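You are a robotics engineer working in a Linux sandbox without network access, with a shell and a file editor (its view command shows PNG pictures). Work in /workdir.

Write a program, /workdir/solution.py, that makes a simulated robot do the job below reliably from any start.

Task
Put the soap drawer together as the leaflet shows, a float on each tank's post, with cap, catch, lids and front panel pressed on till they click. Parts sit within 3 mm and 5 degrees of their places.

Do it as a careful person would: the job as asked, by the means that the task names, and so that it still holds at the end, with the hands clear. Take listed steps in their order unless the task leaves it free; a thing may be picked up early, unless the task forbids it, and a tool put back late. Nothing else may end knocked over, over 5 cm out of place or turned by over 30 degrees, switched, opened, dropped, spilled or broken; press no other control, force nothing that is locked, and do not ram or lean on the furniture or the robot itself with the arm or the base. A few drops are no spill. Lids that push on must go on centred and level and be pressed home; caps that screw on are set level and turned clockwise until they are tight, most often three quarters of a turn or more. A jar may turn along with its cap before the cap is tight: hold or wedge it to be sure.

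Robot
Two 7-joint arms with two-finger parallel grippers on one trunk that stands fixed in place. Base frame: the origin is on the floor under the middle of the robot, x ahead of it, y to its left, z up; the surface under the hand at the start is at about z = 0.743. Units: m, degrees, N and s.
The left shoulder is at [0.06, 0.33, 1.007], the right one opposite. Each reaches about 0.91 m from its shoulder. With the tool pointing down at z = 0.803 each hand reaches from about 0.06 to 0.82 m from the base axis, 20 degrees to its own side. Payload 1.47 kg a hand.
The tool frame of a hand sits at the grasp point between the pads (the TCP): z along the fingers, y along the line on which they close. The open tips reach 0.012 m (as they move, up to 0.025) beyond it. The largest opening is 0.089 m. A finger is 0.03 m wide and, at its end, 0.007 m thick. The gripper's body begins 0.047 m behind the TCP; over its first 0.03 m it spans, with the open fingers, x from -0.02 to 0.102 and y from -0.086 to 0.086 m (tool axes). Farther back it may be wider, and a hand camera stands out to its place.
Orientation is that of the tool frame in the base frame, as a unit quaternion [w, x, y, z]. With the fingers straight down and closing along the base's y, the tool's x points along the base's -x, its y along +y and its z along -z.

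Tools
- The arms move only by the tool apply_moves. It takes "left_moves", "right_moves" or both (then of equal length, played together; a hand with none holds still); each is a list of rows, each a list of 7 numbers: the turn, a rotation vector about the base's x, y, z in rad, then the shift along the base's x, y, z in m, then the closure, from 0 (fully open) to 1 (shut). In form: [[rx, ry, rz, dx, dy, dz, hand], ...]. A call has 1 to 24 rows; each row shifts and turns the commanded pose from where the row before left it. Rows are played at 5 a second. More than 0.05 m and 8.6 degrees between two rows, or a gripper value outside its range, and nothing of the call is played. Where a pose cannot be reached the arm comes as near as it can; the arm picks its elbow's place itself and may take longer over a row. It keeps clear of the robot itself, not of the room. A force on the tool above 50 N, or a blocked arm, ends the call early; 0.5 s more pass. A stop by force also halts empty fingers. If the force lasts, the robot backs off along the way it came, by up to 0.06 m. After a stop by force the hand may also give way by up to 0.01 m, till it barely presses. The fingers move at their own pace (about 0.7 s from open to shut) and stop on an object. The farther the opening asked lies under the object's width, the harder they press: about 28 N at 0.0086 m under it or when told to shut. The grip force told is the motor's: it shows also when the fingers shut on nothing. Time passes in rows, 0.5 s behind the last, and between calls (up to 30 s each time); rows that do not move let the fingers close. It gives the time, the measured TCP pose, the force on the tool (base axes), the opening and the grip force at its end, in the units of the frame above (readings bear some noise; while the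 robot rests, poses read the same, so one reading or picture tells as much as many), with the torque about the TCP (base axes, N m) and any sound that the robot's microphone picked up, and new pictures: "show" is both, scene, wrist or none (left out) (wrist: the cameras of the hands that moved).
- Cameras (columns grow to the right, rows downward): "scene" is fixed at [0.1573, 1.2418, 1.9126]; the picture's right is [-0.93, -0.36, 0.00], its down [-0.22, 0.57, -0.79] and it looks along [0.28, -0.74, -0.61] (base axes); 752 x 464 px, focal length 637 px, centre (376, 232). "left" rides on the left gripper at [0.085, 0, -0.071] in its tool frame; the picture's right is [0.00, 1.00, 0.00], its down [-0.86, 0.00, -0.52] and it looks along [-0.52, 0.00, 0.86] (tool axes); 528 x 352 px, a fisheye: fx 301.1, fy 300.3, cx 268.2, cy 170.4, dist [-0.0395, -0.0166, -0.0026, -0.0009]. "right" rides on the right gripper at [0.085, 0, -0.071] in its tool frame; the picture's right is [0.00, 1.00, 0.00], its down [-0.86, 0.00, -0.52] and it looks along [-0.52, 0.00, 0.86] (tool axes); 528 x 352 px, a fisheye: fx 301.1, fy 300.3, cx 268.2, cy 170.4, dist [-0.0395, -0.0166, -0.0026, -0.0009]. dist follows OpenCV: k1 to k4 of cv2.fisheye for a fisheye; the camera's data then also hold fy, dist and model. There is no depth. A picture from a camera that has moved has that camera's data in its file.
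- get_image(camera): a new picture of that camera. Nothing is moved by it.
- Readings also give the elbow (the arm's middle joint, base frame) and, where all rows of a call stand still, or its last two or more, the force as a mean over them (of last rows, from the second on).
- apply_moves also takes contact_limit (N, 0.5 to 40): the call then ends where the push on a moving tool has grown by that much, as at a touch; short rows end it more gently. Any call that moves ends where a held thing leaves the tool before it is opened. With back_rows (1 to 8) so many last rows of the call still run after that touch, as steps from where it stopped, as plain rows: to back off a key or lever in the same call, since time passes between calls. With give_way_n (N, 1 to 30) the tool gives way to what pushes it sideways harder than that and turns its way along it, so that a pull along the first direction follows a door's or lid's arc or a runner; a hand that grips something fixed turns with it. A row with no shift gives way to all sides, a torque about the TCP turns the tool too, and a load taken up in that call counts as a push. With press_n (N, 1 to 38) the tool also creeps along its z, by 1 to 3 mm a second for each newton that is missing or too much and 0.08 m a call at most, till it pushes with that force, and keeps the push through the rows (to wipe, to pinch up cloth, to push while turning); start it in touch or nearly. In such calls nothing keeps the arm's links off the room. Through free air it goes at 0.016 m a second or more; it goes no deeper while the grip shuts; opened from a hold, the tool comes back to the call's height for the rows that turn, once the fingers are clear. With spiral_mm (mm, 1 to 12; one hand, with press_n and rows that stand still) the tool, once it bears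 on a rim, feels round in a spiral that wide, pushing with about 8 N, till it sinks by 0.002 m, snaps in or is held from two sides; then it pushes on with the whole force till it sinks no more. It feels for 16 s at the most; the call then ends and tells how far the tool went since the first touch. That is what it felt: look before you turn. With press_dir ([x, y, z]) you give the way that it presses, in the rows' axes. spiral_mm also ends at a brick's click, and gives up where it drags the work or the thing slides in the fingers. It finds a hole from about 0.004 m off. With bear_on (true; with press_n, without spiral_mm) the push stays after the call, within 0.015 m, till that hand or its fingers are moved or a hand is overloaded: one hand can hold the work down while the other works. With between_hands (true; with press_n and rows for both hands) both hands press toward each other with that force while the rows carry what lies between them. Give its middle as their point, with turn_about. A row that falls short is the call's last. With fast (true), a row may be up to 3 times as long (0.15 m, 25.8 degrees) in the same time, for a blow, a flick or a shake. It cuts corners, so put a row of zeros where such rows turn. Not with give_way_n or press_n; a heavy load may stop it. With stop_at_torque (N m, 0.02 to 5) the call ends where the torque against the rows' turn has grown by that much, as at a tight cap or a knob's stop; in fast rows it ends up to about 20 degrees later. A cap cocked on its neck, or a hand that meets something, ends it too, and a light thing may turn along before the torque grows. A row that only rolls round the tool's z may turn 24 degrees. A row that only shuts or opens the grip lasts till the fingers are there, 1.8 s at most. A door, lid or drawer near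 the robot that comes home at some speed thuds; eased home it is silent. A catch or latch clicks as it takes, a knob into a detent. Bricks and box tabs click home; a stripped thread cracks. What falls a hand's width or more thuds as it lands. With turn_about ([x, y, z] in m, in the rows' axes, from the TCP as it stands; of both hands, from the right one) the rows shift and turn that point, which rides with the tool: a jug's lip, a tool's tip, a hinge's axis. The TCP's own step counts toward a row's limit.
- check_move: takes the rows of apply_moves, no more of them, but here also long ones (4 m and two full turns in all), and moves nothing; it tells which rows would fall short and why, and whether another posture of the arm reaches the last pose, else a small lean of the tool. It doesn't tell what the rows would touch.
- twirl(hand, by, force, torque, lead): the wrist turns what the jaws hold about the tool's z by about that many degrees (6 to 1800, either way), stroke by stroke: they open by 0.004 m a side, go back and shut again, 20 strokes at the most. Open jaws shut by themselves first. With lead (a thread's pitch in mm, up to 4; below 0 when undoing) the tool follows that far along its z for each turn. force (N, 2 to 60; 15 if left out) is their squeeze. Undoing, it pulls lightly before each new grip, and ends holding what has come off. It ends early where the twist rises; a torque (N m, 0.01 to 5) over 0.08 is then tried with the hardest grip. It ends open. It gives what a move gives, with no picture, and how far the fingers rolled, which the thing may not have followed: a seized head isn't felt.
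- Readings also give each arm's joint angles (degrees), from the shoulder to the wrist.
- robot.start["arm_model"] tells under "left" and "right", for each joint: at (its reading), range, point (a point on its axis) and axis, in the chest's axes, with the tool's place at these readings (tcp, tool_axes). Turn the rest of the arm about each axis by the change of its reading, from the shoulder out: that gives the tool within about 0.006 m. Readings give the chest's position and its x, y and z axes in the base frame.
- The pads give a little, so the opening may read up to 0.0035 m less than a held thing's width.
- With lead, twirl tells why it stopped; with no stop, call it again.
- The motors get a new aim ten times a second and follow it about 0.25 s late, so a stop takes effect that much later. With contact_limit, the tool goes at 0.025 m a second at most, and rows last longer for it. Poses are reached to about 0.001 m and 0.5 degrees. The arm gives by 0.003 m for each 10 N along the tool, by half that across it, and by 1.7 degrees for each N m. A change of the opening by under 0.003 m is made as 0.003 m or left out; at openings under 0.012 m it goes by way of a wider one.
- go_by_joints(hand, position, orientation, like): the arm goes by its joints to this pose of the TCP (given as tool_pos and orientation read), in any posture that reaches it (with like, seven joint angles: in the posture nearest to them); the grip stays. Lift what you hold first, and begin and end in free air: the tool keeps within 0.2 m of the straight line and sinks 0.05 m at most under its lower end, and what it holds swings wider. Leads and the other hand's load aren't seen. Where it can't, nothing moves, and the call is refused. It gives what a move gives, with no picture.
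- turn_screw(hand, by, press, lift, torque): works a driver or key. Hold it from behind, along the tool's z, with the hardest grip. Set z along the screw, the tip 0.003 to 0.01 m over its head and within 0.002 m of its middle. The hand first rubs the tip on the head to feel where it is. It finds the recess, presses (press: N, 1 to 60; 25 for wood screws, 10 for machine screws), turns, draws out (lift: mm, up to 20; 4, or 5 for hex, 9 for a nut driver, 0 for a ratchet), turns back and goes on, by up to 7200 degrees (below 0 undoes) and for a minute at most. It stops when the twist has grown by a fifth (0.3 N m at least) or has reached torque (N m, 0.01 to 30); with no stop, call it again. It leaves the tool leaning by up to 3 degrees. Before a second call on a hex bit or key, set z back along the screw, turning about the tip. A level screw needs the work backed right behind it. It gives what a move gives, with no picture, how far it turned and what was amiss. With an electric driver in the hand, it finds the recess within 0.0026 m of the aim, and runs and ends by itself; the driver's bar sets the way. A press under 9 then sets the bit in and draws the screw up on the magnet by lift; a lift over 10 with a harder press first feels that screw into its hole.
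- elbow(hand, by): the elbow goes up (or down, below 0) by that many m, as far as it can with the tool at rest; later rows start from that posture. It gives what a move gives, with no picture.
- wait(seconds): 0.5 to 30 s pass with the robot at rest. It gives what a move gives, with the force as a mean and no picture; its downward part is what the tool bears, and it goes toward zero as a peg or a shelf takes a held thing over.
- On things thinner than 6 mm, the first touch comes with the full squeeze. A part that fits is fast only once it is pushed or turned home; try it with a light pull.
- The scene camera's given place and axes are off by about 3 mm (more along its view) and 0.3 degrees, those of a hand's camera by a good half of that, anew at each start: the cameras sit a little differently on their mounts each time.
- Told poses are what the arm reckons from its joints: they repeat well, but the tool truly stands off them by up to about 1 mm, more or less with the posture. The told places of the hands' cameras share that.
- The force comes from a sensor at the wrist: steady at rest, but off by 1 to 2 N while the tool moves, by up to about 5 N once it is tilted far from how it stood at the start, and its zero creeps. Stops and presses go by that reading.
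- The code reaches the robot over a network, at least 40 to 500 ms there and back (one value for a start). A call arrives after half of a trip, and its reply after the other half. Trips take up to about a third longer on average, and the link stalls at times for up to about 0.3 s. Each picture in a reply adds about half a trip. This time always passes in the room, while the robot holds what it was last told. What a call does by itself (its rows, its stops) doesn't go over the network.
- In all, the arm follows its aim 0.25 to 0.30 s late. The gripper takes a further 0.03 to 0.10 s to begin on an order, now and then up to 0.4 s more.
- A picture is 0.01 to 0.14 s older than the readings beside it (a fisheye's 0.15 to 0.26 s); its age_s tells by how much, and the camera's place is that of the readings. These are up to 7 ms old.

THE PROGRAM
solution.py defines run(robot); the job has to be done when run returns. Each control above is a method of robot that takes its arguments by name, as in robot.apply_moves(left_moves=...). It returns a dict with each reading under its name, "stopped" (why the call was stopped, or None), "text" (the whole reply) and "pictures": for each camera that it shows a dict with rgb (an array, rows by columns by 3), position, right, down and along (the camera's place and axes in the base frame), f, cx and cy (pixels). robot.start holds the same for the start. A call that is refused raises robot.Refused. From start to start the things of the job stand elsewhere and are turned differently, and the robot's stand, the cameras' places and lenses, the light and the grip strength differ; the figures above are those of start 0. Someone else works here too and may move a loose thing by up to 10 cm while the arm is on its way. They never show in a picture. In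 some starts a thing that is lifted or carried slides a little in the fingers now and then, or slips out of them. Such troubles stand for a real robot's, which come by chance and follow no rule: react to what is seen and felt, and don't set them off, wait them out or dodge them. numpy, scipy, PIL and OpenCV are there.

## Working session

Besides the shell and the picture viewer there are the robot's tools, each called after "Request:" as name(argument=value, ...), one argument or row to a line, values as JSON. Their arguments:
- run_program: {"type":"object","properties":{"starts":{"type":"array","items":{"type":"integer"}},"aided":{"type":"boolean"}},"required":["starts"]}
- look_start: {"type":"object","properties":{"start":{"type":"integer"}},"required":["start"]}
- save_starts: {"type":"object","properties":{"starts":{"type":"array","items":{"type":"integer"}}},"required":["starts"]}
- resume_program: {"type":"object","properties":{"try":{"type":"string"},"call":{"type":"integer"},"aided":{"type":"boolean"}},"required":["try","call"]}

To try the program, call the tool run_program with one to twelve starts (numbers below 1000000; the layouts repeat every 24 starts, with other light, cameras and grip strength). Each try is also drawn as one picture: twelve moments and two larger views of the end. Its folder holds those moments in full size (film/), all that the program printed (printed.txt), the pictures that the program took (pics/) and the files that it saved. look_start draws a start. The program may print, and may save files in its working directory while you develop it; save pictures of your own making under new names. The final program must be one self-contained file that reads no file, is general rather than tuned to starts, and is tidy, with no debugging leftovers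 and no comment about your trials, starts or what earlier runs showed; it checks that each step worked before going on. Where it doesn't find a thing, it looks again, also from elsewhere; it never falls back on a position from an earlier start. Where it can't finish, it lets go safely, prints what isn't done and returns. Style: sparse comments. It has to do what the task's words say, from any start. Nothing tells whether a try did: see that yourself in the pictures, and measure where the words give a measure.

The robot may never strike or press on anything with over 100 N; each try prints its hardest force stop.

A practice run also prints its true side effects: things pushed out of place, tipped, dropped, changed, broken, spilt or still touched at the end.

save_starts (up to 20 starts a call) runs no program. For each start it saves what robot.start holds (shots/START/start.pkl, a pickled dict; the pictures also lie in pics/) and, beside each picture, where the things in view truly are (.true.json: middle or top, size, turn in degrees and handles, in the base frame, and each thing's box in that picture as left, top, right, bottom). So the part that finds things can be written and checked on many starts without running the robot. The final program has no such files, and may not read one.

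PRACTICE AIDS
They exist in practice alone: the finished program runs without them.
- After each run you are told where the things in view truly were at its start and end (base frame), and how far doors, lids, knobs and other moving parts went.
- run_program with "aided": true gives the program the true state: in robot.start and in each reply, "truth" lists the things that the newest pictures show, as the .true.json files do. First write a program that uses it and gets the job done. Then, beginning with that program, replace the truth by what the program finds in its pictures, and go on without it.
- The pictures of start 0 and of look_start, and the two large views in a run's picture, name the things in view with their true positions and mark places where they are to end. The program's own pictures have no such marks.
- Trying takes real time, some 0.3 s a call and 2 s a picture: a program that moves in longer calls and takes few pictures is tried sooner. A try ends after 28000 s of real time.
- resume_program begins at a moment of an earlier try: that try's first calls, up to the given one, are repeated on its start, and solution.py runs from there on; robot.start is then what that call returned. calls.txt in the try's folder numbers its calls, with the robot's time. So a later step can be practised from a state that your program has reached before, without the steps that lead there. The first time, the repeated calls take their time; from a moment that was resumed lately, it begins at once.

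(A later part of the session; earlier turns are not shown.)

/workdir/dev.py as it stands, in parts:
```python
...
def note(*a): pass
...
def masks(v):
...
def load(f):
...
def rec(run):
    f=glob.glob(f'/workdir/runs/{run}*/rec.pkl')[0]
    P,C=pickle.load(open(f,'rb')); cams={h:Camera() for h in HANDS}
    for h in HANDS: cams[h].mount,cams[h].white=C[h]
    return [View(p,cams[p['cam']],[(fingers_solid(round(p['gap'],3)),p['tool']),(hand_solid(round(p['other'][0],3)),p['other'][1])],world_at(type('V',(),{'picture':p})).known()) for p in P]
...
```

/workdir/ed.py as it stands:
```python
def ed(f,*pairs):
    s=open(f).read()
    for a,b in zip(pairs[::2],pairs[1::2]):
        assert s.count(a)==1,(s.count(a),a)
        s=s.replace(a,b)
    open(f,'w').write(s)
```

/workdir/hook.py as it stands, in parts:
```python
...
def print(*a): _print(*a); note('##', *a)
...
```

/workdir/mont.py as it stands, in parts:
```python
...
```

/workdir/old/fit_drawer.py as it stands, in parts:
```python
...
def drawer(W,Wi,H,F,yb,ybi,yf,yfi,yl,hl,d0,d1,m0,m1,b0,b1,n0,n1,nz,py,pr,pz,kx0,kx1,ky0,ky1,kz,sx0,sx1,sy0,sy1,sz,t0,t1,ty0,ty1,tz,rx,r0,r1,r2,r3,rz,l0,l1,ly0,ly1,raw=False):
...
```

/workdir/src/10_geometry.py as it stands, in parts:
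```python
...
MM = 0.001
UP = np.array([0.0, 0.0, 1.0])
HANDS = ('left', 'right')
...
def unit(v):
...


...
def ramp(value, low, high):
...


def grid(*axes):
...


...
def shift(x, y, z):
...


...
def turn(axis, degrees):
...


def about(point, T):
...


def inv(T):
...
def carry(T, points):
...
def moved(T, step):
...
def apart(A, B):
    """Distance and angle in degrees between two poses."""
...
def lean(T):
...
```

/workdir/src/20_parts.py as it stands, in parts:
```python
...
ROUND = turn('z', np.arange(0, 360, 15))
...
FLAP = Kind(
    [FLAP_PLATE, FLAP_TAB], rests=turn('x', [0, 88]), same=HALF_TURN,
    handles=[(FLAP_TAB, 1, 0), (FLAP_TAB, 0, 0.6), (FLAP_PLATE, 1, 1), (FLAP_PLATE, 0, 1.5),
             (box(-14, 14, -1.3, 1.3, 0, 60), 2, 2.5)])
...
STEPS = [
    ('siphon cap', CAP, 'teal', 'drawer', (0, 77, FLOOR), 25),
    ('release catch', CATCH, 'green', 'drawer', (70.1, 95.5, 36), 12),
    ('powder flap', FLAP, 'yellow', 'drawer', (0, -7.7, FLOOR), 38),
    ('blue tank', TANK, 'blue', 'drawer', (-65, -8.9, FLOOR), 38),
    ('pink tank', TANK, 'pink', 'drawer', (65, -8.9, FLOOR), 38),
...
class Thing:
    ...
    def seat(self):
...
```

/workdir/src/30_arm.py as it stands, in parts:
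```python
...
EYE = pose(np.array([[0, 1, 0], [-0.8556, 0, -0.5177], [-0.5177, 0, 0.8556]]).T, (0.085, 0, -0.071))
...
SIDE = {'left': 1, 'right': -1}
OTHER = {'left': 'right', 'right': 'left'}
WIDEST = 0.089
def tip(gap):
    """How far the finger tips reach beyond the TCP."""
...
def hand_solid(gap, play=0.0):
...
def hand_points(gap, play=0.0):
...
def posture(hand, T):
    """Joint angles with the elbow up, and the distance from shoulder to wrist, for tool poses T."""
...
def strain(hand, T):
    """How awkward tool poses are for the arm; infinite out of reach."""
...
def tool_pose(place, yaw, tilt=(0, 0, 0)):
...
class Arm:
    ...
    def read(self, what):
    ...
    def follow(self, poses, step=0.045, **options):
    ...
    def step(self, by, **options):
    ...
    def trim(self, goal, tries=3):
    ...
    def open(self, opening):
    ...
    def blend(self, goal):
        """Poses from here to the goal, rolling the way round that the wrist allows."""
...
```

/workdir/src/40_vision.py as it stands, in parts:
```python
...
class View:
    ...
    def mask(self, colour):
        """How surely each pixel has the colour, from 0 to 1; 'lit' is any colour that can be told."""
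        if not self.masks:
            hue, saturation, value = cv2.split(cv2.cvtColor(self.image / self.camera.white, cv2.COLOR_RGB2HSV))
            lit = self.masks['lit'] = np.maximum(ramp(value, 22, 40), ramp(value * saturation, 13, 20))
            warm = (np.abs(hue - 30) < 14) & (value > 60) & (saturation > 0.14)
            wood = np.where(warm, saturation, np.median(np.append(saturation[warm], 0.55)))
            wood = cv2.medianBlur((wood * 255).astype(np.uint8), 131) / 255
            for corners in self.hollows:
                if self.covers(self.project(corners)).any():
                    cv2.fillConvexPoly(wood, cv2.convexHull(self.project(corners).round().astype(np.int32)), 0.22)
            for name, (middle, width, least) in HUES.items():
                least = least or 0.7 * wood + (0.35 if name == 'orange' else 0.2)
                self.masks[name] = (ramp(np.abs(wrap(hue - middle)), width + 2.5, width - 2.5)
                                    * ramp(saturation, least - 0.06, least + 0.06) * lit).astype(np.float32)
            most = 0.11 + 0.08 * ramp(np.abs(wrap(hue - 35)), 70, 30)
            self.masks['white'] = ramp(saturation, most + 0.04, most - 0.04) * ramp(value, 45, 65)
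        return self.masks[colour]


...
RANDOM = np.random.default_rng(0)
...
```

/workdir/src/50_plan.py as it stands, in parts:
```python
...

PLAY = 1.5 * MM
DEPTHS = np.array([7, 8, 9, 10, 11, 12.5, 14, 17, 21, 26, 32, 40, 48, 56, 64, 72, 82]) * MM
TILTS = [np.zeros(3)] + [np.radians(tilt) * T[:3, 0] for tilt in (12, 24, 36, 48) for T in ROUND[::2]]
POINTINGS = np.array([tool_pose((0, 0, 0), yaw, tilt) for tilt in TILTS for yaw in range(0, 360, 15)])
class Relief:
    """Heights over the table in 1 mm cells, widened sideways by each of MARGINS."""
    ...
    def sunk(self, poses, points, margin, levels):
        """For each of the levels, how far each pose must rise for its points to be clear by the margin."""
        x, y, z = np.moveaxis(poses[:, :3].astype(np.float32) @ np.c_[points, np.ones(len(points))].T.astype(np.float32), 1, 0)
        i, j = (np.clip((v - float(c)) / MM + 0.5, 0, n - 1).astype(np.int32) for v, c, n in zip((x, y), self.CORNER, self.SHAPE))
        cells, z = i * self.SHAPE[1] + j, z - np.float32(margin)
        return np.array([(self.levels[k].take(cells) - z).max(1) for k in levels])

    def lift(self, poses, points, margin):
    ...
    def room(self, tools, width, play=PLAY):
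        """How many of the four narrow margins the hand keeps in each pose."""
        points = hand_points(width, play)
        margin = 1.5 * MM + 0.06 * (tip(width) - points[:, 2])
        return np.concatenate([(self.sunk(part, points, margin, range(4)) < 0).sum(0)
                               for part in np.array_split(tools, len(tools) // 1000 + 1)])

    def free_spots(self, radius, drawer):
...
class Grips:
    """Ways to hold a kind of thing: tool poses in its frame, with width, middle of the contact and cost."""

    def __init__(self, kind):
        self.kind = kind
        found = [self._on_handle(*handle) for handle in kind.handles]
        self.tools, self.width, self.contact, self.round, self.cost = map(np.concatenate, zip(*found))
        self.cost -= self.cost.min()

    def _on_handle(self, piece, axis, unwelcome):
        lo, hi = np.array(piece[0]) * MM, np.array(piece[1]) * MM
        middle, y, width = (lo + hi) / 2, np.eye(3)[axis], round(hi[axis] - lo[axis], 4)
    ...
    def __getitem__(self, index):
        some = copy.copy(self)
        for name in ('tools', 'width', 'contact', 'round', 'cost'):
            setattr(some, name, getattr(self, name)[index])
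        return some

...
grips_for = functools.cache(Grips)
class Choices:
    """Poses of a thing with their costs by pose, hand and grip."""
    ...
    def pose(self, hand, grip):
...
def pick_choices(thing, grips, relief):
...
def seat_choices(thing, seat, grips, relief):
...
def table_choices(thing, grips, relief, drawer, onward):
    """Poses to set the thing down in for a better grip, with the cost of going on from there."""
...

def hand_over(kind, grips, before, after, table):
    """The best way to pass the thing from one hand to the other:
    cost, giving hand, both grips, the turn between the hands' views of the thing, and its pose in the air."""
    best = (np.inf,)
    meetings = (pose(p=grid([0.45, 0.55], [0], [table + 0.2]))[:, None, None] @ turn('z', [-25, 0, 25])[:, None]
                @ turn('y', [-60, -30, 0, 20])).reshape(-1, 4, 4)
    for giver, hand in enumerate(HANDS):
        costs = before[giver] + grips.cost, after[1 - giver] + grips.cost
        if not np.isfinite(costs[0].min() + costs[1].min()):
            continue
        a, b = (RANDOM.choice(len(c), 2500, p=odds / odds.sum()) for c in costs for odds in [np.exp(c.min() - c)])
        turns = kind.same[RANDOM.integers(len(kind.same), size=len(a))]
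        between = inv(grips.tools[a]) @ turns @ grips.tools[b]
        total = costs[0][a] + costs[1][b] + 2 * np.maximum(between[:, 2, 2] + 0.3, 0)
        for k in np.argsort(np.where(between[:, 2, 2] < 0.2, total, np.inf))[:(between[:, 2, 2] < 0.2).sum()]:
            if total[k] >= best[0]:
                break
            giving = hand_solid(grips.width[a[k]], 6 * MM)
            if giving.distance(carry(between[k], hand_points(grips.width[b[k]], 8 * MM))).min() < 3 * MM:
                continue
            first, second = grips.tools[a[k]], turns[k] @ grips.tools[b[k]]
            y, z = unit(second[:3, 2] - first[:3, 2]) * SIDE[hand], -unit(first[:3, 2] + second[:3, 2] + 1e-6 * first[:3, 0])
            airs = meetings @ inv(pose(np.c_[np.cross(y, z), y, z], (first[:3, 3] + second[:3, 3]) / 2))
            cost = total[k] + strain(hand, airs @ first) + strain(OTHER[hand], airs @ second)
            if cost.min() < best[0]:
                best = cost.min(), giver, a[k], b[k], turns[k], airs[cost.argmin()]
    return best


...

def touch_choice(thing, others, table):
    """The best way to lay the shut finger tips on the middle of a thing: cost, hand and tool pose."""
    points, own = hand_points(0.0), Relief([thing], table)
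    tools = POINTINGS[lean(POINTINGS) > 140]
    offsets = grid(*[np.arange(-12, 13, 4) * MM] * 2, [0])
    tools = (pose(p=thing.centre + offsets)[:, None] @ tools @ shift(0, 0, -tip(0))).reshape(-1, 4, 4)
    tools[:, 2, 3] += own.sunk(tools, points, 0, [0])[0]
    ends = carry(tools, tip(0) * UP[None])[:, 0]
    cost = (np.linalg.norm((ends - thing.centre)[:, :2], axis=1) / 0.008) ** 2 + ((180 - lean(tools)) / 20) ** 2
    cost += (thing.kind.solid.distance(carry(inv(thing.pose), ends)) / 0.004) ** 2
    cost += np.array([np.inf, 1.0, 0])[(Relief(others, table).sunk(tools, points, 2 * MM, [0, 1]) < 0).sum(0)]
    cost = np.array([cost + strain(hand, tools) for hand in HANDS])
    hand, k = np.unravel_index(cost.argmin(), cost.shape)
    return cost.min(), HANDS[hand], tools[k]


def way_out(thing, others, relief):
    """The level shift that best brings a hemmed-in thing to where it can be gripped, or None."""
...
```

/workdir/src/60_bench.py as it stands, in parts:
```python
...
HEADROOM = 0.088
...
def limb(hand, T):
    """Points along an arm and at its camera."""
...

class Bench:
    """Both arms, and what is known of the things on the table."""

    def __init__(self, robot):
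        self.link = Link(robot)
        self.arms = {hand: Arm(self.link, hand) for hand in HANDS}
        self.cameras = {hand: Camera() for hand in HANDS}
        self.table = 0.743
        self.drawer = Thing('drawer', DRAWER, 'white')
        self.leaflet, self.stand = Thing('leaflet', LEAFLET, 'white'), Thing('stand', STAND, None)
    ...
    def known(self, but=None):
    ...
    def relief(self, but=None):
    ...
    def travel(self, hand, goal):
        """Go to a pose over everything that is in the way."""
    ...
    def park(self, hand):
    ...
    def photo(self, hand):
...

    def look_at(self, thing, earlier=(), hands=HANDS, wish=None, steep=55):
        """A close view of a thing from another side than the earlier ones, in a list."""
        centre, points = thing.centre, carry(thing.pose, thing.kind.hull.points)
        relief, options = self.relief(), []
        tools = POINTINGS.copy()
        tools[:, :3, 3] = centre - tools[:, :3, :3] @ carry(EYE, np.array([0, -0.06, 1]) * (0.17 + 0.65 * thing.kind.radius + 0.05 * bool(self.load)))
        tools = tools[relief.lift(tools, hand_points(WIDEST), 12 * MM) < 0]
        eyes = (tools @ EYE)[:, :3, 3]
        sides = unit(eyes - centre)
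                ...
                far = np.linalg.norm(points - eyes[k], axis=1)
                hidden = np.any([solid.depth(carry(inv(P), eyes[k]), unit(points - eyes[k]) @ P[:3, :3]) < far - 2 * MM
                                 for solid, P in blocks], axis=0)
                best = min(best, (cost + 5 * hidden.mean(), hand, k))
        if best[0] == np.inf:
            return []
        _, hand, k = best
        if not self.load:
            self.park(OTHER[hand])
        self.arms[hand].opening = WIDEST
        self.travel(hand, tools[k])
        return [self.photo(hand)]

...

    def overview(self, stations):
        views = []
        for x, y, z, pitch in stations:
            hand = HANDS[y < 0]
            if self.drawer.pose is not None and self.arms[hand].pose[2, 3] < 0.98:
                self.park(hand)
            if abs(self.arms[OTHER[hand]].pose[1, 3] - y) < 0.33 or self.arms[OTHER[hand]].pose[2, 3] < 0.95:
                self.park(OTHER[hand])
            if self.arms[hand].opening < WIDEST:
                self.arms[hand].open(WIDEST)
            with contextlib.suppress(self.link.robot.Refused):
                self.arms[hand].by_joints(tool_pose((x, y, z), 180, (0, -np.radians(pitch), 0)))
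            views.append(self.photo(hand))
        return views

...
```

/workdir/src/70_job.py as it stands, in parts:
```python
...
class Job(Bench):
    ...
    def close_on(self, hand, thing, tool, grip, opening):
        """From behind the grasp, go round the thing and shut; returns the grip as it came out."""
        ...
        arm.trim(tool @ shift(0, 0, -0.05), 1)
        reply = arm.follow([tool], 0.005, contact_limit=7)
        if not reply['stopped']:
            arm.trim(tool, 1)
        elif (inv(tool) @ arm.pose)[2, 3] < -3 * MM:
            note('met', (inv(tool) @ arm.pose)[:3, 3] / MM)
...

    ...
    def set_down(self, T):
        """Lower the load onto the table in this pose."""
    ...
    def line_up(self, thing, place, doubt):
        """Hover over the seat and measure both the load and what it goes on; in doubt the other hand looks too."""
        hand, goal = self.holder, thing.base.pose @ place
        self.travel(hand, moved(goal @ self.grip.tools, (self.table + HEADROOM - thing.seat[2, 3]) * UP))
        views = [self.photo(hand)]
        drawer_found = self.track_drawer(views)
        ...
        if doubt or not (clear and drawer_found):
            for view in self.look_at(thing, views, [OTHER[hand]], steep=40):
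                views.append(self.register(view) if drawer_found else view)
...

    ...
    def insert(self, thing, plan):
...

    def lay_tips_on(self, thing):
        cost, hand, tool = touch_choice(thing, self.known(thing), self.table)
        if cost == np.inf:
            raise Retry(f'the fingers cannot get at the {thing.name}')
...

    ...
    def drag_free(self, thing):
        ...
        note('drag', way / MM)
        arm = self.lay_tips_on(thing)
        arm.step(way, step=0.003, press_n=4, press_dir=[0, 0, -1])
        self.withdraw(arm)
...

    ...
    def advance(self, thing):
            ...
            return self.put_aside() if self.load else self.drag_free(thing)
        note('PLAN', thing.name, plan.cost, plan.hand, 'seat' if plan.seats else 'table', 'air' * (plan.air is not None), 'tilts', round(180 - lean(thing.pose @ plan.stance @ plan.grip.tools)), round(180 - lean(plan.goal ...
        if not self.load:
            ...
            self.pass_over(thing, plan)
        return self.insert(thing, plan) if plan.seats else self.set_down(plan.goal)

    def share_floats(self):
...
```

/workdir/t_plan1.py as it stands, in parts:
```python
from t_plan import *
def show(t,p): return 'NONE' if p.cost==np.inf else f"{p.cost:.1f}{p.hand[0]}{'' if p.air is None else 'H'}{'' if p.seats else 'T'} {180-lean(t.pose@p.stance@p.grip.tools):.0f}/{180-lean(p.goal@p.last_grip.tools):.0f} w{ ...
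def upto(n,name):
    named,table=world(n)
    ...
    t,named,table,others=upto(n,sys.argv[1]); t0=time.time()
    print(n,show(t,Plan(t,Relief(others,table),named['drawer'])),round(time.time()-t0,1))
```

```bash
cd /workdir && python3 - <<'E'
from ed import ed
ed('src/40_vision.py',
'''            most = 0.11 + 0.08''','''            # Glare pales a float to the table's saturation, but leaves it more chroma.
            chroma = value * saturation / np.percentile(np.append((value * saturation)[warm], 70), 90)
            self.masks['orange'] = np.maximum(self.masks['orange'], ramp(chroma, 1.3, 1.5) * warm, dtype=np.float32)
            most = 0.11 + 0.08''')
E
python3 t_one.py 010_start11 'float of the pink tank' '(220,222)' | grep -A4 'seed True' | head -5
python3 - <<'E'
from dev import *
ims=[]
for s in (0,10,7,9,20,14,23,2,21,1,11,16):
    V=rec(f'010_start{s}/'[:-1] if s>2 else f'010_start{s}')
    for v in (V[1],V[len(V)//2]):
        im=np.ascontiguousarray(v.picture['rgb'][...,::-1]).astype(float); m=v.mask('orange')[...,None]
        ims.append(cv2.resize((im*(1-m)+m*[255,0,255]).astype(np.uint8),None,fx=0.62,fy=0.62,interpolation=cv2.INTER_AREA))
cv2.imwrite('v/a.png',np.vstack([np.hstack(ims[i:i+4]) for i in range(0,24,4)]))
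E
```

```text
seed True [ 0.535 -0.257  0.765]
   0.95 137 67 False [-0.9 -1.  -0.3] -0.0 tilt 0/180
   0.56 124 -13 True [-1.3 -0.4  0.7] -0.0 tilt 75/180
   0.95 135 67 False [-0.9 -1.  -0.3] 0.0 tilt 180/180
   0.61 135 -3 True [-0.3 -1.   1.6] -0.0 tilt 111/180
```

View /workdir/v/a.png

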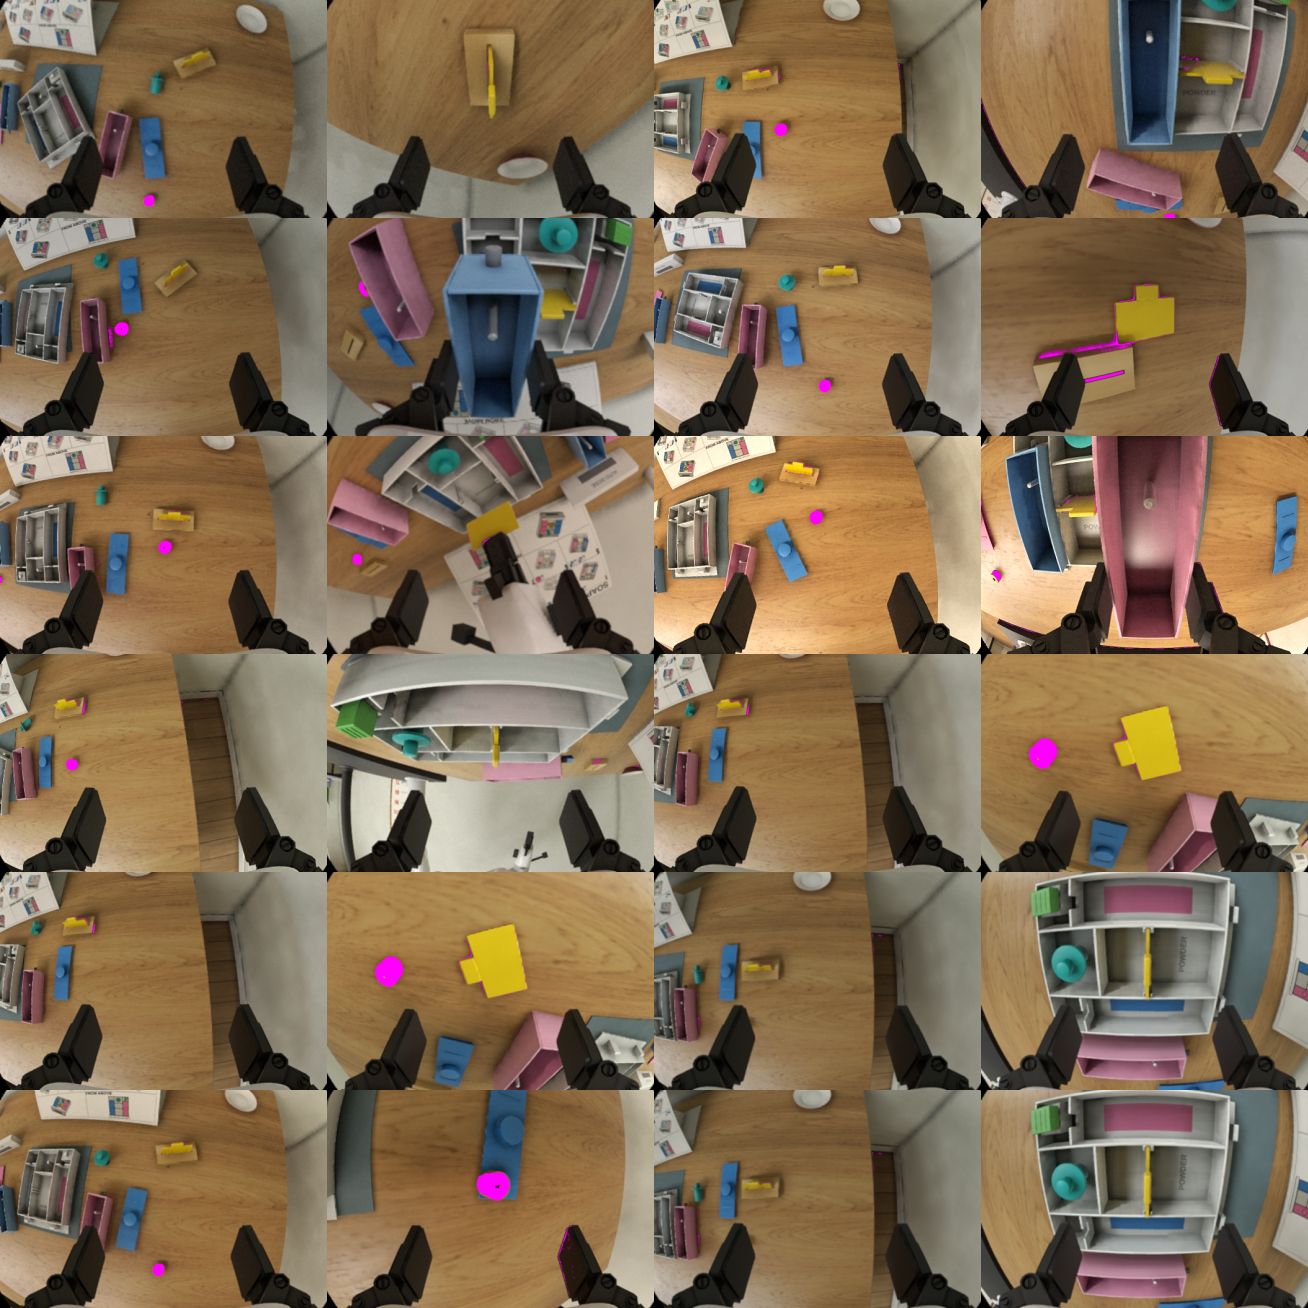

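```bash
cd /workdir && python3 - <<'E'
from ed import ed
ed('dev.py',"f=glob.glob(f'/workdir/runs/{run}*/rec.pkl')[0]","f=sorted(glob.glob(f'/workdir/runs/{run}*/rec.pkl'),key=len)[0]")
s=open('src/50_plan.py').read()
a=s.index('def hand_over('); b=s.index('def touch_choice(')
s=s[:a]+'''def hand_overs(grips, before, after, table, count=1):
    """The best ways to pass a thing between the hands, given the costs by hand and grip before and after:
    cost, giving hand, both grips, the turn between the hands' views of the thing, and its pose in the air."""
    options, same = [], grips.kind.same
    meetings = (pose(p=grid([0.45, 0.55], [0], [table + 0.2]))[:, None, None] @ turn('z', [-25, 0, 25])[:, None]
                @ turn('y', [-60, -30, 0, 20])).reshape(-1, 4, 4)
    for giver, hand in enumerate(HANDS):
        costs, found = (before[giver] + grips.cost, after[1 - giver] + grips.cost), []
        if not np.isfinite(costs[0].min() + costs[1].min()):
            continue
        a, b = (RANDOM.choice(len(c), 2500, p=odds / odds.sum()) for c in costs for odds in [np.exp(c.min() - c)])
        turns = same[RANDOM.integers(len(same), size=len(a))]
        between = inv(grips.tools[a]) @ turns @ grips.tools[b]
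        total = costs[0][a] + costs[1][b] + np.where(between[:, 2, 2] < 0.2, ramp(between[:, 2, 2], -0.3, 0.2), np.inf)
        for k in np.argsort(total):
            if total[k] >= (found[-1][0] if len(found) == count else np.inf):
                break
            giving = hand_solid(grips.width[a[k]], 6 * MM)
            if giving.distance(carry(between[k], hand_points(grips.width[b[k]], 8 * MM))).min() < 3 * MM:
                continue
            first, second = grips.tools[a[k]], turns[k] @ grips.tools[b[k]]
            y = unit(second[:3, 2] - first[:3, 2]) * SIDE[hand]
            z = -unit(first[:3, 2] + second[:3, 2] + 1e-6 * first[:3, 0])
            airs = meetings @ inv(pose(np.c_[np.cross(y, z), y, z], (first[:3, 3] + second[:3, 3]) / 2))
            cost = total[k] + strain(hand, airs @ first) + strain(OTHER[hand], airs @ second)
            found.append((cost.min(), giver, a[k], b[k], turns[k], airs[cost.argmin()]))
            found = sorted(found, key=lambda option: option[0])[:count]
        options += found
    return options


class Plan:
    """The cheapest way on for a thing: to its seat, to the table or only into the other hand.
    With held = (hand, grip), it is in that hand already."""

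    def __init__(self, thing, relief, drawer, held=None, shunned=()):
        grips, self.cost = grips_for(thing.kind), np.inf
        self._choose(thing, grips, relief, drawer, held, shunned, False)
        for good_enough in (5, 9, 12):
            if self.cost > good_enough:
                some = RANDOM.permutation(len(grips.cost))[:2000]
                self._choose(thing, grips[some], relief, drawer, held, shunned, True)

    def _choose(self, thing, grips, relief, drawer, held, shunned, roundabout):
        if held:
            grips = grips[np.arange(len(grips.cost) if roundabout else 1)]
            for name in Grips.FIELDS:
                getattr(grips, name)[0] = getattr(held[1], name)
            cost = np.full((1, len(HANDS), len(grips.cost)), np.inf)
            cost[0, HANDS.index(held[0]), 0] = 0
            picks = Choices(thing.pose[None], cost)
        else:
            picks = pick_choices(thing, grips, relief)
            for tool in shunned:
                distance, angle = apart(picks.poses[:, None] @ grips.tools, tool)
                picks = Choices(picks.poses, picks.cost + 2.0 * ((distance < 0.01) & (angle < 20))[:, None])
        goals = seats = seat_choices(thing, thing.seat, grips, relief)
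        options = []
        if roundabout:
            relays = np.full(seats.best.shape, np.inf)
            if self.cost > 9:
                for cost, hand, grip, *_ in hand_overs(grips, np.zeros(relays.shape), seats.best + PASSING, relief.table, 40):
                    relays[hand, grip] = min(relays[hand, grip], cost - grips.cost[grip])
            goals += table_choices(thing, grips, relief, drawer, np.minimum(seats.best, relays))
            for after in (goals.best, relays):
                options += hand_overs(grips, picks.best, after + PASSING, relief.table)
        total = picks.best + grips.cost + goals.best
        hand, grip = np.unravel_index(total.argmin(), total.shape)
        best = min([(total.min(), hand, grip, grip, None, None)] + options, key=lambda option: option[0])
        if best[0] < self.cost:
            self.cost, hand, grip, last_grip, self.turn, self.air = best
            last = hand if self.air is None else 1 - hand, last_grip
            self.hand, self.grip, self.last_grip = HANDS[hand], grips[grip], grips[last_grip]
            self.stance = inv(thing.pose) @ picks.pose(hand, grip)
            self.goal = None if self.air is not None and relays[last] < goals.best[last] else goals.pose(*last)
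            self.seats = self.goal is not None and goals.best[last] == seats.best[last]


'''+s[b:]
open('src/50_plan.py','w').write(s)
ed('src/50_plan.py',
'''    def __init__(self, kind):
        self.kind = kind
''','''    FIELDS = ('tools', 'width', 'contact', 'round', 'cost')

    def __init__(self, kind):
        self.kind = kind
''',
'''and cost."""

    FIELDS''','''and cost."""
    FIELDS''',
"        for name in ('tools', 'width', 'contact', 'round', 'cost'):\n            setattr","        for name in self.FIELDS:\n            setattr",
"PLAY = 1.5 * MM\n","PLAY = 1.5 * MM\nPASSING = 2.5\n")
ed('src/70_job.py',
"        return self.insert(thing, plan) if plan.seats else self.set_down(plan.goal)\n",
'''        if plan.seats:
            self.insert(thing, plan)
        elif plan.goal is not None:
            self.set_down(plan.goal)
''',
"round(180 - lean(plan.goal @ plan.last_grip.tools)), 'w'","plan.goal is not None and round(180 - lean(plan.goal @ plan.last_grip.tools)), 'w'")
ed('t_plan1.py',"{'' if p.seats else 'T'}","{'' if p.seats else 'H' if p.goal is None else 'T'}","{180-lean(p.goal@p.last_grip.tools):.0f}","{180-lean(p.last_grip.tools if p.goal is None else p.goal@p.last_grip.tools):.0f}",
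"    print(n,show(t,Plan(t,Relief(others,table),named['drawer'])),round(time.time()-t0,1))","    print(n,chain(t,others,table,named['drawer']),round(time.time()-t0,1))",
"def upto(","""def chain(t,others,table,drawer):
    out=[]; held=None; r=Relief(others,table)
    for _ in range(6):
        p=Plan(t,r,drawer,held); out.append(show(t,p))
        if p.cost==np.inf:
            way=None if held else way_out(t,others,r); out[-1]+=str(None if way is None else (way*1000).round()[:2])
            if way is None: break
            t.pose=moved(t.pose,way)
        elif p.seats: break
        elif p.goal is None: held=(OTHER[p.hand],p.last_grip)
        else: held=None; t.pose=p.goal
    return ' > '.join(out)
def upto(""")
E
python3 t_plan1.py 'powder flap' '[21,21,21,23,23,23]'; python3 t_plan1.py 'front panel' '[7,7,23,23]'; python3 t_plan1.py 'siphon cap' '[18,21,21,23]'
```

```text
21 10.4rHH 18/128 w28/3 > 5.2lH 127/38 w3/6 9.5
21 10.0rHH 18/112 w28/73 > 5.3lH 110/38 w73/6 6.0
21 10.4rHH 18/135 w28/3 > 4.9lH 135/38 w3/6 7.0
23 10.1rHH 26/97 w28/3 > 4.9lH 97/30 w3/6 7.4
23 10.1rHH 26/128 w73/3 > 4.7lH 127/30 w3/6 6.6
23 10.0rHH 26/98 w28/3 > 4.9lH 97/30 w3/6 6.7
7 7.4lT 8/0 w20/20 > 5.0r 45/45 w20/20 2.4
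7 7.5lT 11/8 w20/20 > 5.0r 45/45 w20/20 1.4
23 5.6lHT 8/0 w70/20 > 0.1l 0/0 w20/20 1.7
23 5.9lHT 0/8 w70/20 > 0.1l 0/0 w20/20 1.8
18 5.7r 30/45 w16/16 1.0
21 6.8rT 33/45 w16/16 > 0.9l 0/0 w16/16 0.7
21 6.8rT 33/45 w16/16 > 0.9l 0/0 w16/16 0.7
23 6.4lH 22/15 w23/16 2.2
```

```bash
cd /workdir && python3 - <<'E'
from ed import ed
s=open('src/50_plan.py').read()
a=s.index('def touch_choice(')
s=s[:a]+'''def touch_choice(thing, others, table, way):
    """The best way to lay the shut finger tips on the middle of a thing and go that way: cost, hand and tool pose."""
    points, own, relief = hand_points(0.0), Relief([thing], table), Relief(others, table)
    tools = POINTINGS[lean(POINTINGS) > 140]
    offsets = grid(*[np.arange(-12, 13, 4) * MM] * 2, [0])
    tools = (pose(p=thing.centre + offsets)[:, None] @ tools @ shift(0, 0, -tip(0))).reshape(-1, 4, 4)
    tools[:, 2, 3] += own.sunk(tools, points, 0, [0])[0]
    ends = carry(tools, tip(0) * UP[None])[:, 0]
    cost = (np.linalg.norm((ends - thing.centre)[:, :2], axis=1) / 0.008) ** 2 + ((180 - lean(tools)) / 20) ** 2
    cost += (thing.kind.solid.distance(carry(inv(thing.pose), ends)) / 0.004) ** 2
    stops = [moved(tools, part * way) for part in np.linspace(0, 1, int(np.ceil(np.linalg.norm(way) / 0.04)) + 1)]
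    cost += np.array([np.inf, 1.0, 0])[np.min([(relief.sunk(T, points, 2 * MM, [0, 1]) < 0).sum(0) for T in stops], axis=0)]
    cost = np.array([cost + np.maximum(strain(hand, tools), strain(hand, stops[-1])) for hand in HANDS])
    hand, k = np.unravel_index(cost.argmin(), cost.shape)
    return cost.min(), HANDS[hand], tools[k]


def way_out(thing, others, relief):
    """The level shift that best brings a thing to where it can be gripped."""
    grips, points = grips_for(thing.kind), carry(thing.pose, thing.kind.solid.points)
    grips = grips[RANDOM.permutation(len(grips.cost))[:20000 // len(thing.kind.same)]]
    points = points[points[:, 2] > points[:, 2].min() + 1.5 * MM] + 2 * MM * UP

    def gaps(way):
        return np.min([other.kind.solid.distance(carry(inv(other.pose), points + way)) for other in others], axis=0)

    best, least, there = (np.inf, 0 * UP), np.minimum(gaps(0 * UP) - 0.5 * MM, 0), copy.copy(thing)
    directions = list(ROUND[::2, :3, 0])
    for length in range(2, 162, 2):
        directions = [way for way in directions if (gaps(way * length * MM) < least).sum() < 3]
        if length in (8, 16, 24, 32, 48, 70, 100, 130, 160) and length / 50 < best[0]:
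            for way in directions:
                there.pose = moved(thing.pose, way * length * MM)
                cost = min((pick_choices(there, grips, relief).best + grips.cost).min(), RANDOM.uniform(20, 22))
                best = min(best, (cost + length / 50, way * length * MM), key=lambda option: option[0])
    return best[1]
'''
open('src/50_plan.py','w').write(s)
ed('src/50_plan.py',
'''        """For each of the levels, how far each pose must rise for its points to be clear by the margin."""
''','''        """For each of the levels, how far each pose must rise for its points to be clear by the margin."""
        if len(poses) > 1000:
            return np.hstack([self.sunk(part, points, margin, levels) for part in np.array_split(poses, 2)])
''',
'''        return np.concatenate([(self.sunk(part, points, margin, range(4)) < 0).sum(0)
                               for part in np.array_split(tools, len(tools) // 1000 + 1)])
''','''        return (self.sunk(tools, points, margin, range(4)) < 0).sum(0)
''')
ed('src/70_job.py',
'''    def lay_tips_on(self, thing):
        cost, hand, tool = touch_choice(thing, self.known(thing), self.table)
''','''    def lay_tips_on(self, thing, way=0 * UP):
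        cost, hand, tool = touch_choice(thing, self.known(thing), self.table, way)
''',
'''        if way is None:
            way = 0.012 * ROUND[RANDOM.integers(len(ROUND)), :3, 0]
''','',
'''        reply = arm.follow([tool], 0.005, contact_limit=7)
        if not reply['stopped']:
            arm.trim(tool, 1)
''','''        low = carry(tool, hand_points(grip.width))[:, 2].min() - self.table
        aim = moved(tool, -(low + 0.3 * MM) * UP) if low < 1.5 * MM else tool
        reply = arm.follow([aim], 0.005, contact_limit=7)
        if not reply['stopped']:
            arm.trim(aim, 1)
''')
E
cat > t_drop.py <<'E'
from t_plan1 import *
rng=np.random.default_rng(int(sys.argv[3])); name=sys.argv[1]
for _ in range(int(sys.argv[2])):
    n=int(rng.integers(24)); t,named,table,others=upto(n,name); k=t.kind; c0=t.centre
    while True:
        f=rng.uniform()**2; c=c0*(1-f)+f*t.seat[:3,3]+rng.normal(size=3)*0.05; j=int(rng.integers(k is FLAP,len(k.rests)))
        t.pose=shift(c[0],c[1],table)@turn('z',rng.uniform(0,360))@k.rests[j]
        if min(o.kind.hull.distance(carry(inv(o.pose)@t.pose,k.solid.points)).min() for o in others)>0 and min(k.hull.distance(carry(inv(t.pose)@o.pose,o.kind.solid.points)).min() for o in others)>0: break
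    t0=time.time(); print(n,c[:2].round(2),j,chain(t,others,table,named['drawer']),round(time.time()-t0),flush=True)
E
(python3 t_drop.py 'powder flap' 10 1 > v/o1.txt 2>&1 & python3 t_drop.py 'powder flap' 10 2 > v/o2.txt 2>&1; wait); cat v/o1.txt v/o2.txt
```

```text
11 [ 0.81 -0.31] 1 14.3rH 20/15 w73/28 5
12 [ 0.73 -0.14] 1 7.9rH 2/0 w73/6 2
10 [0.75 0.03] 1 8.7l 35/52 w28/28 0
14 [ 0.68 -0.13] 1 7.8rH 2/0 w73/6 4
20 [ 0.7  -0.21] 1 7.8rH 2/0 w73/6 2
19 [ 0.77 -0.38] 1 13.4rHH 2/90 w60/3 > 3.8lH 90/15 w3/6 8
0 [ 0.69 -0.46] 1 8.0rH 2/8 w73/6 2
17 [ 0.63 -0.16] 1 12.7rHH 2/98 w60/3 > 3.6lH 90/8 w3/6 8
13 [ 0.78 -0.28] 1 11.1rH 13/30 w73/28 5
1 [ 0.75 -0.39] 1 8.6rH 2/8 w73/6 2
20 [ 0.68 -0.48] 1 12.5rHH 2/98 w60/3 > 3.6lH 90/8 w3/6 8
6 [ 0.7  -0.25] 1 7.8rH 2/0 w73/6 2
5 [ 0.57 -0.18] 1 7.9rH 2/8 w73/6 1
11 [ 0.68 -0.22] 1 7.9rH 2/8 w73/6 2
18 [ 0.79 -0.17] 1 12.1rH 25/0 w73/6 6
14 [ 0.76 -0.14] 1 10.7r 50/38 w28/28 3
6 [ 0.73 -0.22] 1 8.1rH 2/0 w73/6 3
18 [ 0.79 -0.14] 1 10.0rH 17/8 w73/6 4
12 [ 0.73 -0.05] 1 9.0rH 2/0 w73/6 3
10 [ 0.68 -0.11] 1 8.4rH 2/0 w73/6 2
```

```bash
cd /workdir && python3 - <<'E'
from ed import ed
s=open('src/60_bench.py').read()
a=s.index('    def look_at('); b=s.index('    def overview(')
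s=s[:a]+'''    def viewpoint(self, thing, earlier, hands, steep, wish=None, holding=None):
        """The best place for a close view of a thing from another side than the earlier ones: cost, hand and tool
        pose. holding is the pose of the hand that holds the thing."""
        centre, points, others = thing.centre, carry(thing.pose, thing.kind.hull.points), self.known(self.load or thing)
        far = 0.17 + 0.65 * thing.kind.radius + 0.05 * bool(self.load)
        tools = moved(POINTINGS, centre - POINTINGS[:, :3, :3] @ carry(EYE, np.array([0, -0.06, 1]) * far))
        tools = tools[Relief(others + [thing], self.table).lift(tools, hand_points(WIDEST), 12 * MM) < 0]
        eyes = (tools @ EYE)[:, :3, 3]
        sides = unit(eyes - centre)
        plain = (np.degrees(np.arcsin(sides[:, 2])) - steep) ** 2 / 600
        plain += sum(3 * ramp(sides @ unit(view.eye - centre), 0.4, 1) for view in earlier)
        blocks, options, best = [(other.kind.solid, other.pose) for other in others], [], (np.inf, None, 0)
        if self.load:
            plain += 12 * ramp(np.abs(sides @ holding[:3, 1]), 0.65, 0) ** 2
            plain[crowd(OTHER[self.holder], tools, holding)] = np.inf
            blocks.append((hand_solid(self.grip.width), holding))
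        for hand in hands:
            cost = plain + strain(hand, tools)
            cost += apart(tools, self.arms[hand].pose)[1] / 180 if wish is None else (apart(tools, wish)[1] / 25) ** 2
            options += [(cost[k], hand, k) for k in np.argsort(cost)[:150]]
        for cost, hand, k in sorted(options):
            if cost < best[0] and not (self.load and crowd(hand, self.arms[hand].blend(tools[k]), holding).any()):
                sight = points - eyes[k]
                depth = np.min([solid.depth(carry(inv(T), eyes[k]), unit(sight) @ T[:3, :3]) for solid, T in blocks], axis=0)
                best = min(best, (cost + 5 * (depth < np.linalg.norm(sight, axis=1) - 2 * MM).mean(), hand, k))
        return best[0], best[1], tools[best[2]]

    def look_from(self, hand, tool):
        self.arms[hand].opening = WIDEST
        self.travel(hand, tool)
        return [self.photo(hand)]

    def look_at(self, thing, earlier=(), hands=HANDS, steep=55, wish=None):
        """A close view of a thing, in a list that is empty if there is none to be had."""
        _, hand, tool = self.viewpoint(thing, earlier, hands, steep, wish)
        if not hand:
            return []
        self.park(OTHER[hand])
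        return self.look_from(hand, tool)

    def look_at_load(self):
        """Likewise for the load, which is turned toward the other hand if need be."""
        arm, turned, options = self.arms[self.holder], copy.copy(self.load), []
        for roll in (0, 35, -35, 70, -70):
            holding = about(self.load.centre, turn('z', roll)) @ arm.pose
            turned.pose = holding @ inv(self.grip.tools)
            cost = strain(arm.hand, holding) + abs(roll) / 35 if roll else 0
            if roll and self.relief(self.load).lift(holding[None], hand_points(self.grip.width), 12 * MM) > 0:
                continue
            view = self.viewpoint(turned, (), [OTHER[arm.hand]], 40, holding=holding)
            options.append((cost + view[0], holding, *view[1:]))
        cost, holding, hand, tool = min(options, key=lambda option: option[0])
        note('observer', cost, apart(holding, arm.pose)[1])
        if cost == np.inf:
            return []
        if apart(holding, arm.pose)[1] > 1:
            self.travel(arm.hand, holding)
        return self.look_from(hand, tool)

'''+s[b:]
open('src/60_bench.py','w').write(s)
ed('src/60_bench.py',
'''class Bench:
''','''def crowd(hand, poses, other):
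    """Which poses of a hand bring its arm near that of the other hand."""
    gaps = limb(hand, poses)[:, :, None] - limb(OTHER[hand], other)
    return np.linalg.norm(gaps, axis=-1).min((1, 2)) < 0.125


class Bench:
''')
ed('src/70_job.py',
'''        hand, goal = self.holder, thing.base.pose @ place
        self.travel(hand, moved(goal @ self.grip.tools, (self.table + HEADROOM - thing.seat[2, 3]) * UP))
''','''        hand = self.holder
        hover = moved(thing.base.pose @ place @ self.grip.tools, (self.table + HEADROOM - thing.seat[2, 3]) * UP)
        self.travel(hand, hover)
''',
"            for view in self.look_at(thing, views, [OTHER[hand]], steep=40):","            for view in self.look_at_load():",
'''                self.park(OTHER[hand])
        if thing.base''','''                self.park(OTHER[hand])
                if apart(self.arms[hand].pose, hover)[1] > 5:
                    self.travel(hand, hover)
        if thing.base''',
"        arm = self.lay_tips_on(thing)\n        arm.step(way, step=0.003,","        arm = self.lay_tips_on(thing, way)\n        arm.step(way, step=0.004,")
E
cat > t_obs.py <<'E'
from t_plan1 import *
import dev
class Fake: 
    def __init__(s): s.start={}
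def setarm(b,h,T):
    r=b.link.reading; r[h+'_tool_pos']=T[:3,3]; r[h+'_orientation']=np.roll(Rotation.from_matrix(T[:3,:3]).as_quat(),1); r[h+'_joint angles']=posture(h,T)[0]; r[h+'_finger_gap']=0.089
for name in sys.argv[1:]:
  out=[]
  for n in range(24):
    t,named,table,others=upto(n,name); b=Job(Fake()); b.table=table; b.drawer=named['drawer']; b.stand=named['stand']; b.parts=[named[s[0]] for s in STEPS]
    p=Plan(t,Relief(others,table),b.drawer)
    if not p.seats: continue
    h=p.hand if p.air is None else OTHER[p.hand]; b.load,b.holder,b.grip=t,h,p.last_grip
    t.pose=moved(p.goal,(table+HEADROOM-t.seat[2,3])*UP); setarm(b,h,t.pose@b.grip.tools)
    setarm(b,OTHER[h],tool_pose((0.6,np.clip(b.drawer.centre[1]-0.7*SIDE[h],-0.63,0.63),1.0),180,(0,-0.2,0)))
    b.travel=lambda hand,T:setarm(b,hand,T); b.photo=lambda hand:b.arms[hand].pose
    dev.note=lambda *a:out.append(f'{n}:{a[1]:.1f}/{a[2]:.0f}')
    t0=time.time(); v=b.look_at_load()
    if v: out[-1]+=f"/{abs(unit((v[0]@EYE)[:3,3]-t.centre)@b.arms[h].pose[:3,1]):.2f}"
  print(name,' '.join(out),round(time.time()-t0,1))
E
(python3 t_obs.py 'powder flap' 'release catch' > v/o1.txt 2>&1 & python3 t_obs.py 'blue tank' 'front panel' > v/o2.txt 2>&1; wait); cat v/o1.txt v/o2.txt
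```

```text
powder flap 0:3.0/35/0.79 1:3.7/35/0.83 2:1.9/0/0.70 3:4.1/0/0.94 4:3.9/70/0.78 5:4.0/70/0.75 6:3.7/35/0.80 7:3.3/0/0.84 8:2.4/0/0.54 9:1.9/0/0.74 10:2.0/0/0.73 11:3.2/0/0.85 12:1.8/0/0.73 13:2.2/0/0.86 14:1.6/0/0.76 15:3.8/35/0.82 16:4.0/70/0.77 17:3.7/35/0.84 18:2.5/0/0.80 19:3.7/70/0.70 20:2.4/0/0.52 22:3.1/35/0.80 5.0
release catch 0:4.5/35/0.95 2:3.1/0/0.90 3:3.0/0/0.94 4:1.5/0/0.64 5:4.0/0/0.91 6:3.0/0/0.94 7:5.5/70/0.93 8:4.5/0/0.95 9:2.0/0/0.59 10:4.2/35/0.64 11:4.2/0/0.97 12:3.3/0/0.96 13:3.5/0/0.92 14:4.3/70/0.58 15:3.4/0/0.92 16:4.0/0/0.85 17:2.6/0/0.89 18:4.4/0/0.96 19:3.9/0/0.95 20:3.7/0/0.85 21:5.2/0/0.95 22:2.5/0/0.56 23:inf/0 0.6
blue tank 0:0.6/0/0.80 1:0.7/0/0.82 2:0.5/0/0.71 3:0.9/0/0.81 4:0.8/0/0.81 5:0.8/0/0.81 6:0.8/0/0.81 7:0.8/0/0.81 8:0.8/0/0.81 9:0.5/0/0.64 10:1.4/0/0.61 11:0.8/0/0.81 12:0.8/0/0.81 13:0.7/0/0.74 14:0.8/0/0.81 15:0.8/0/0.82 16:0.9/0/0.81 17:0.8/0/0.81 18:0.7/0/0.81 19:0.8/0/0.80 20:0.8/0/0.81 21:0.8/0/0.81 22:0.7/0/0.81 23:0.5/0/0.61 0.7
front panel 0:1.4/0/0.74 1:1.3/0/0.74 2:0.6/0/0.71 3:1.3/0/0.76 4:1.6/35/0.74 5:1.1/0/0.76 6:0.6/0/0.72 8:1.3/0/0.82 9:0.8/0/0.77 10:0.6/0/0.76 11:1.0/0/0.70 12:1.2/0/0.76 13:1.0/0/0.69 14:1.4/0/0.63 15:1.6/35/0.76 16:1.2/0/0.81 17:1.6/35/0.81 18:1.4/0/0.86 19:1.2/0/0.57 20:1.2/0/0.61 21:1.6/35/0.79 22:1.4/0/0.87 2.4
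```

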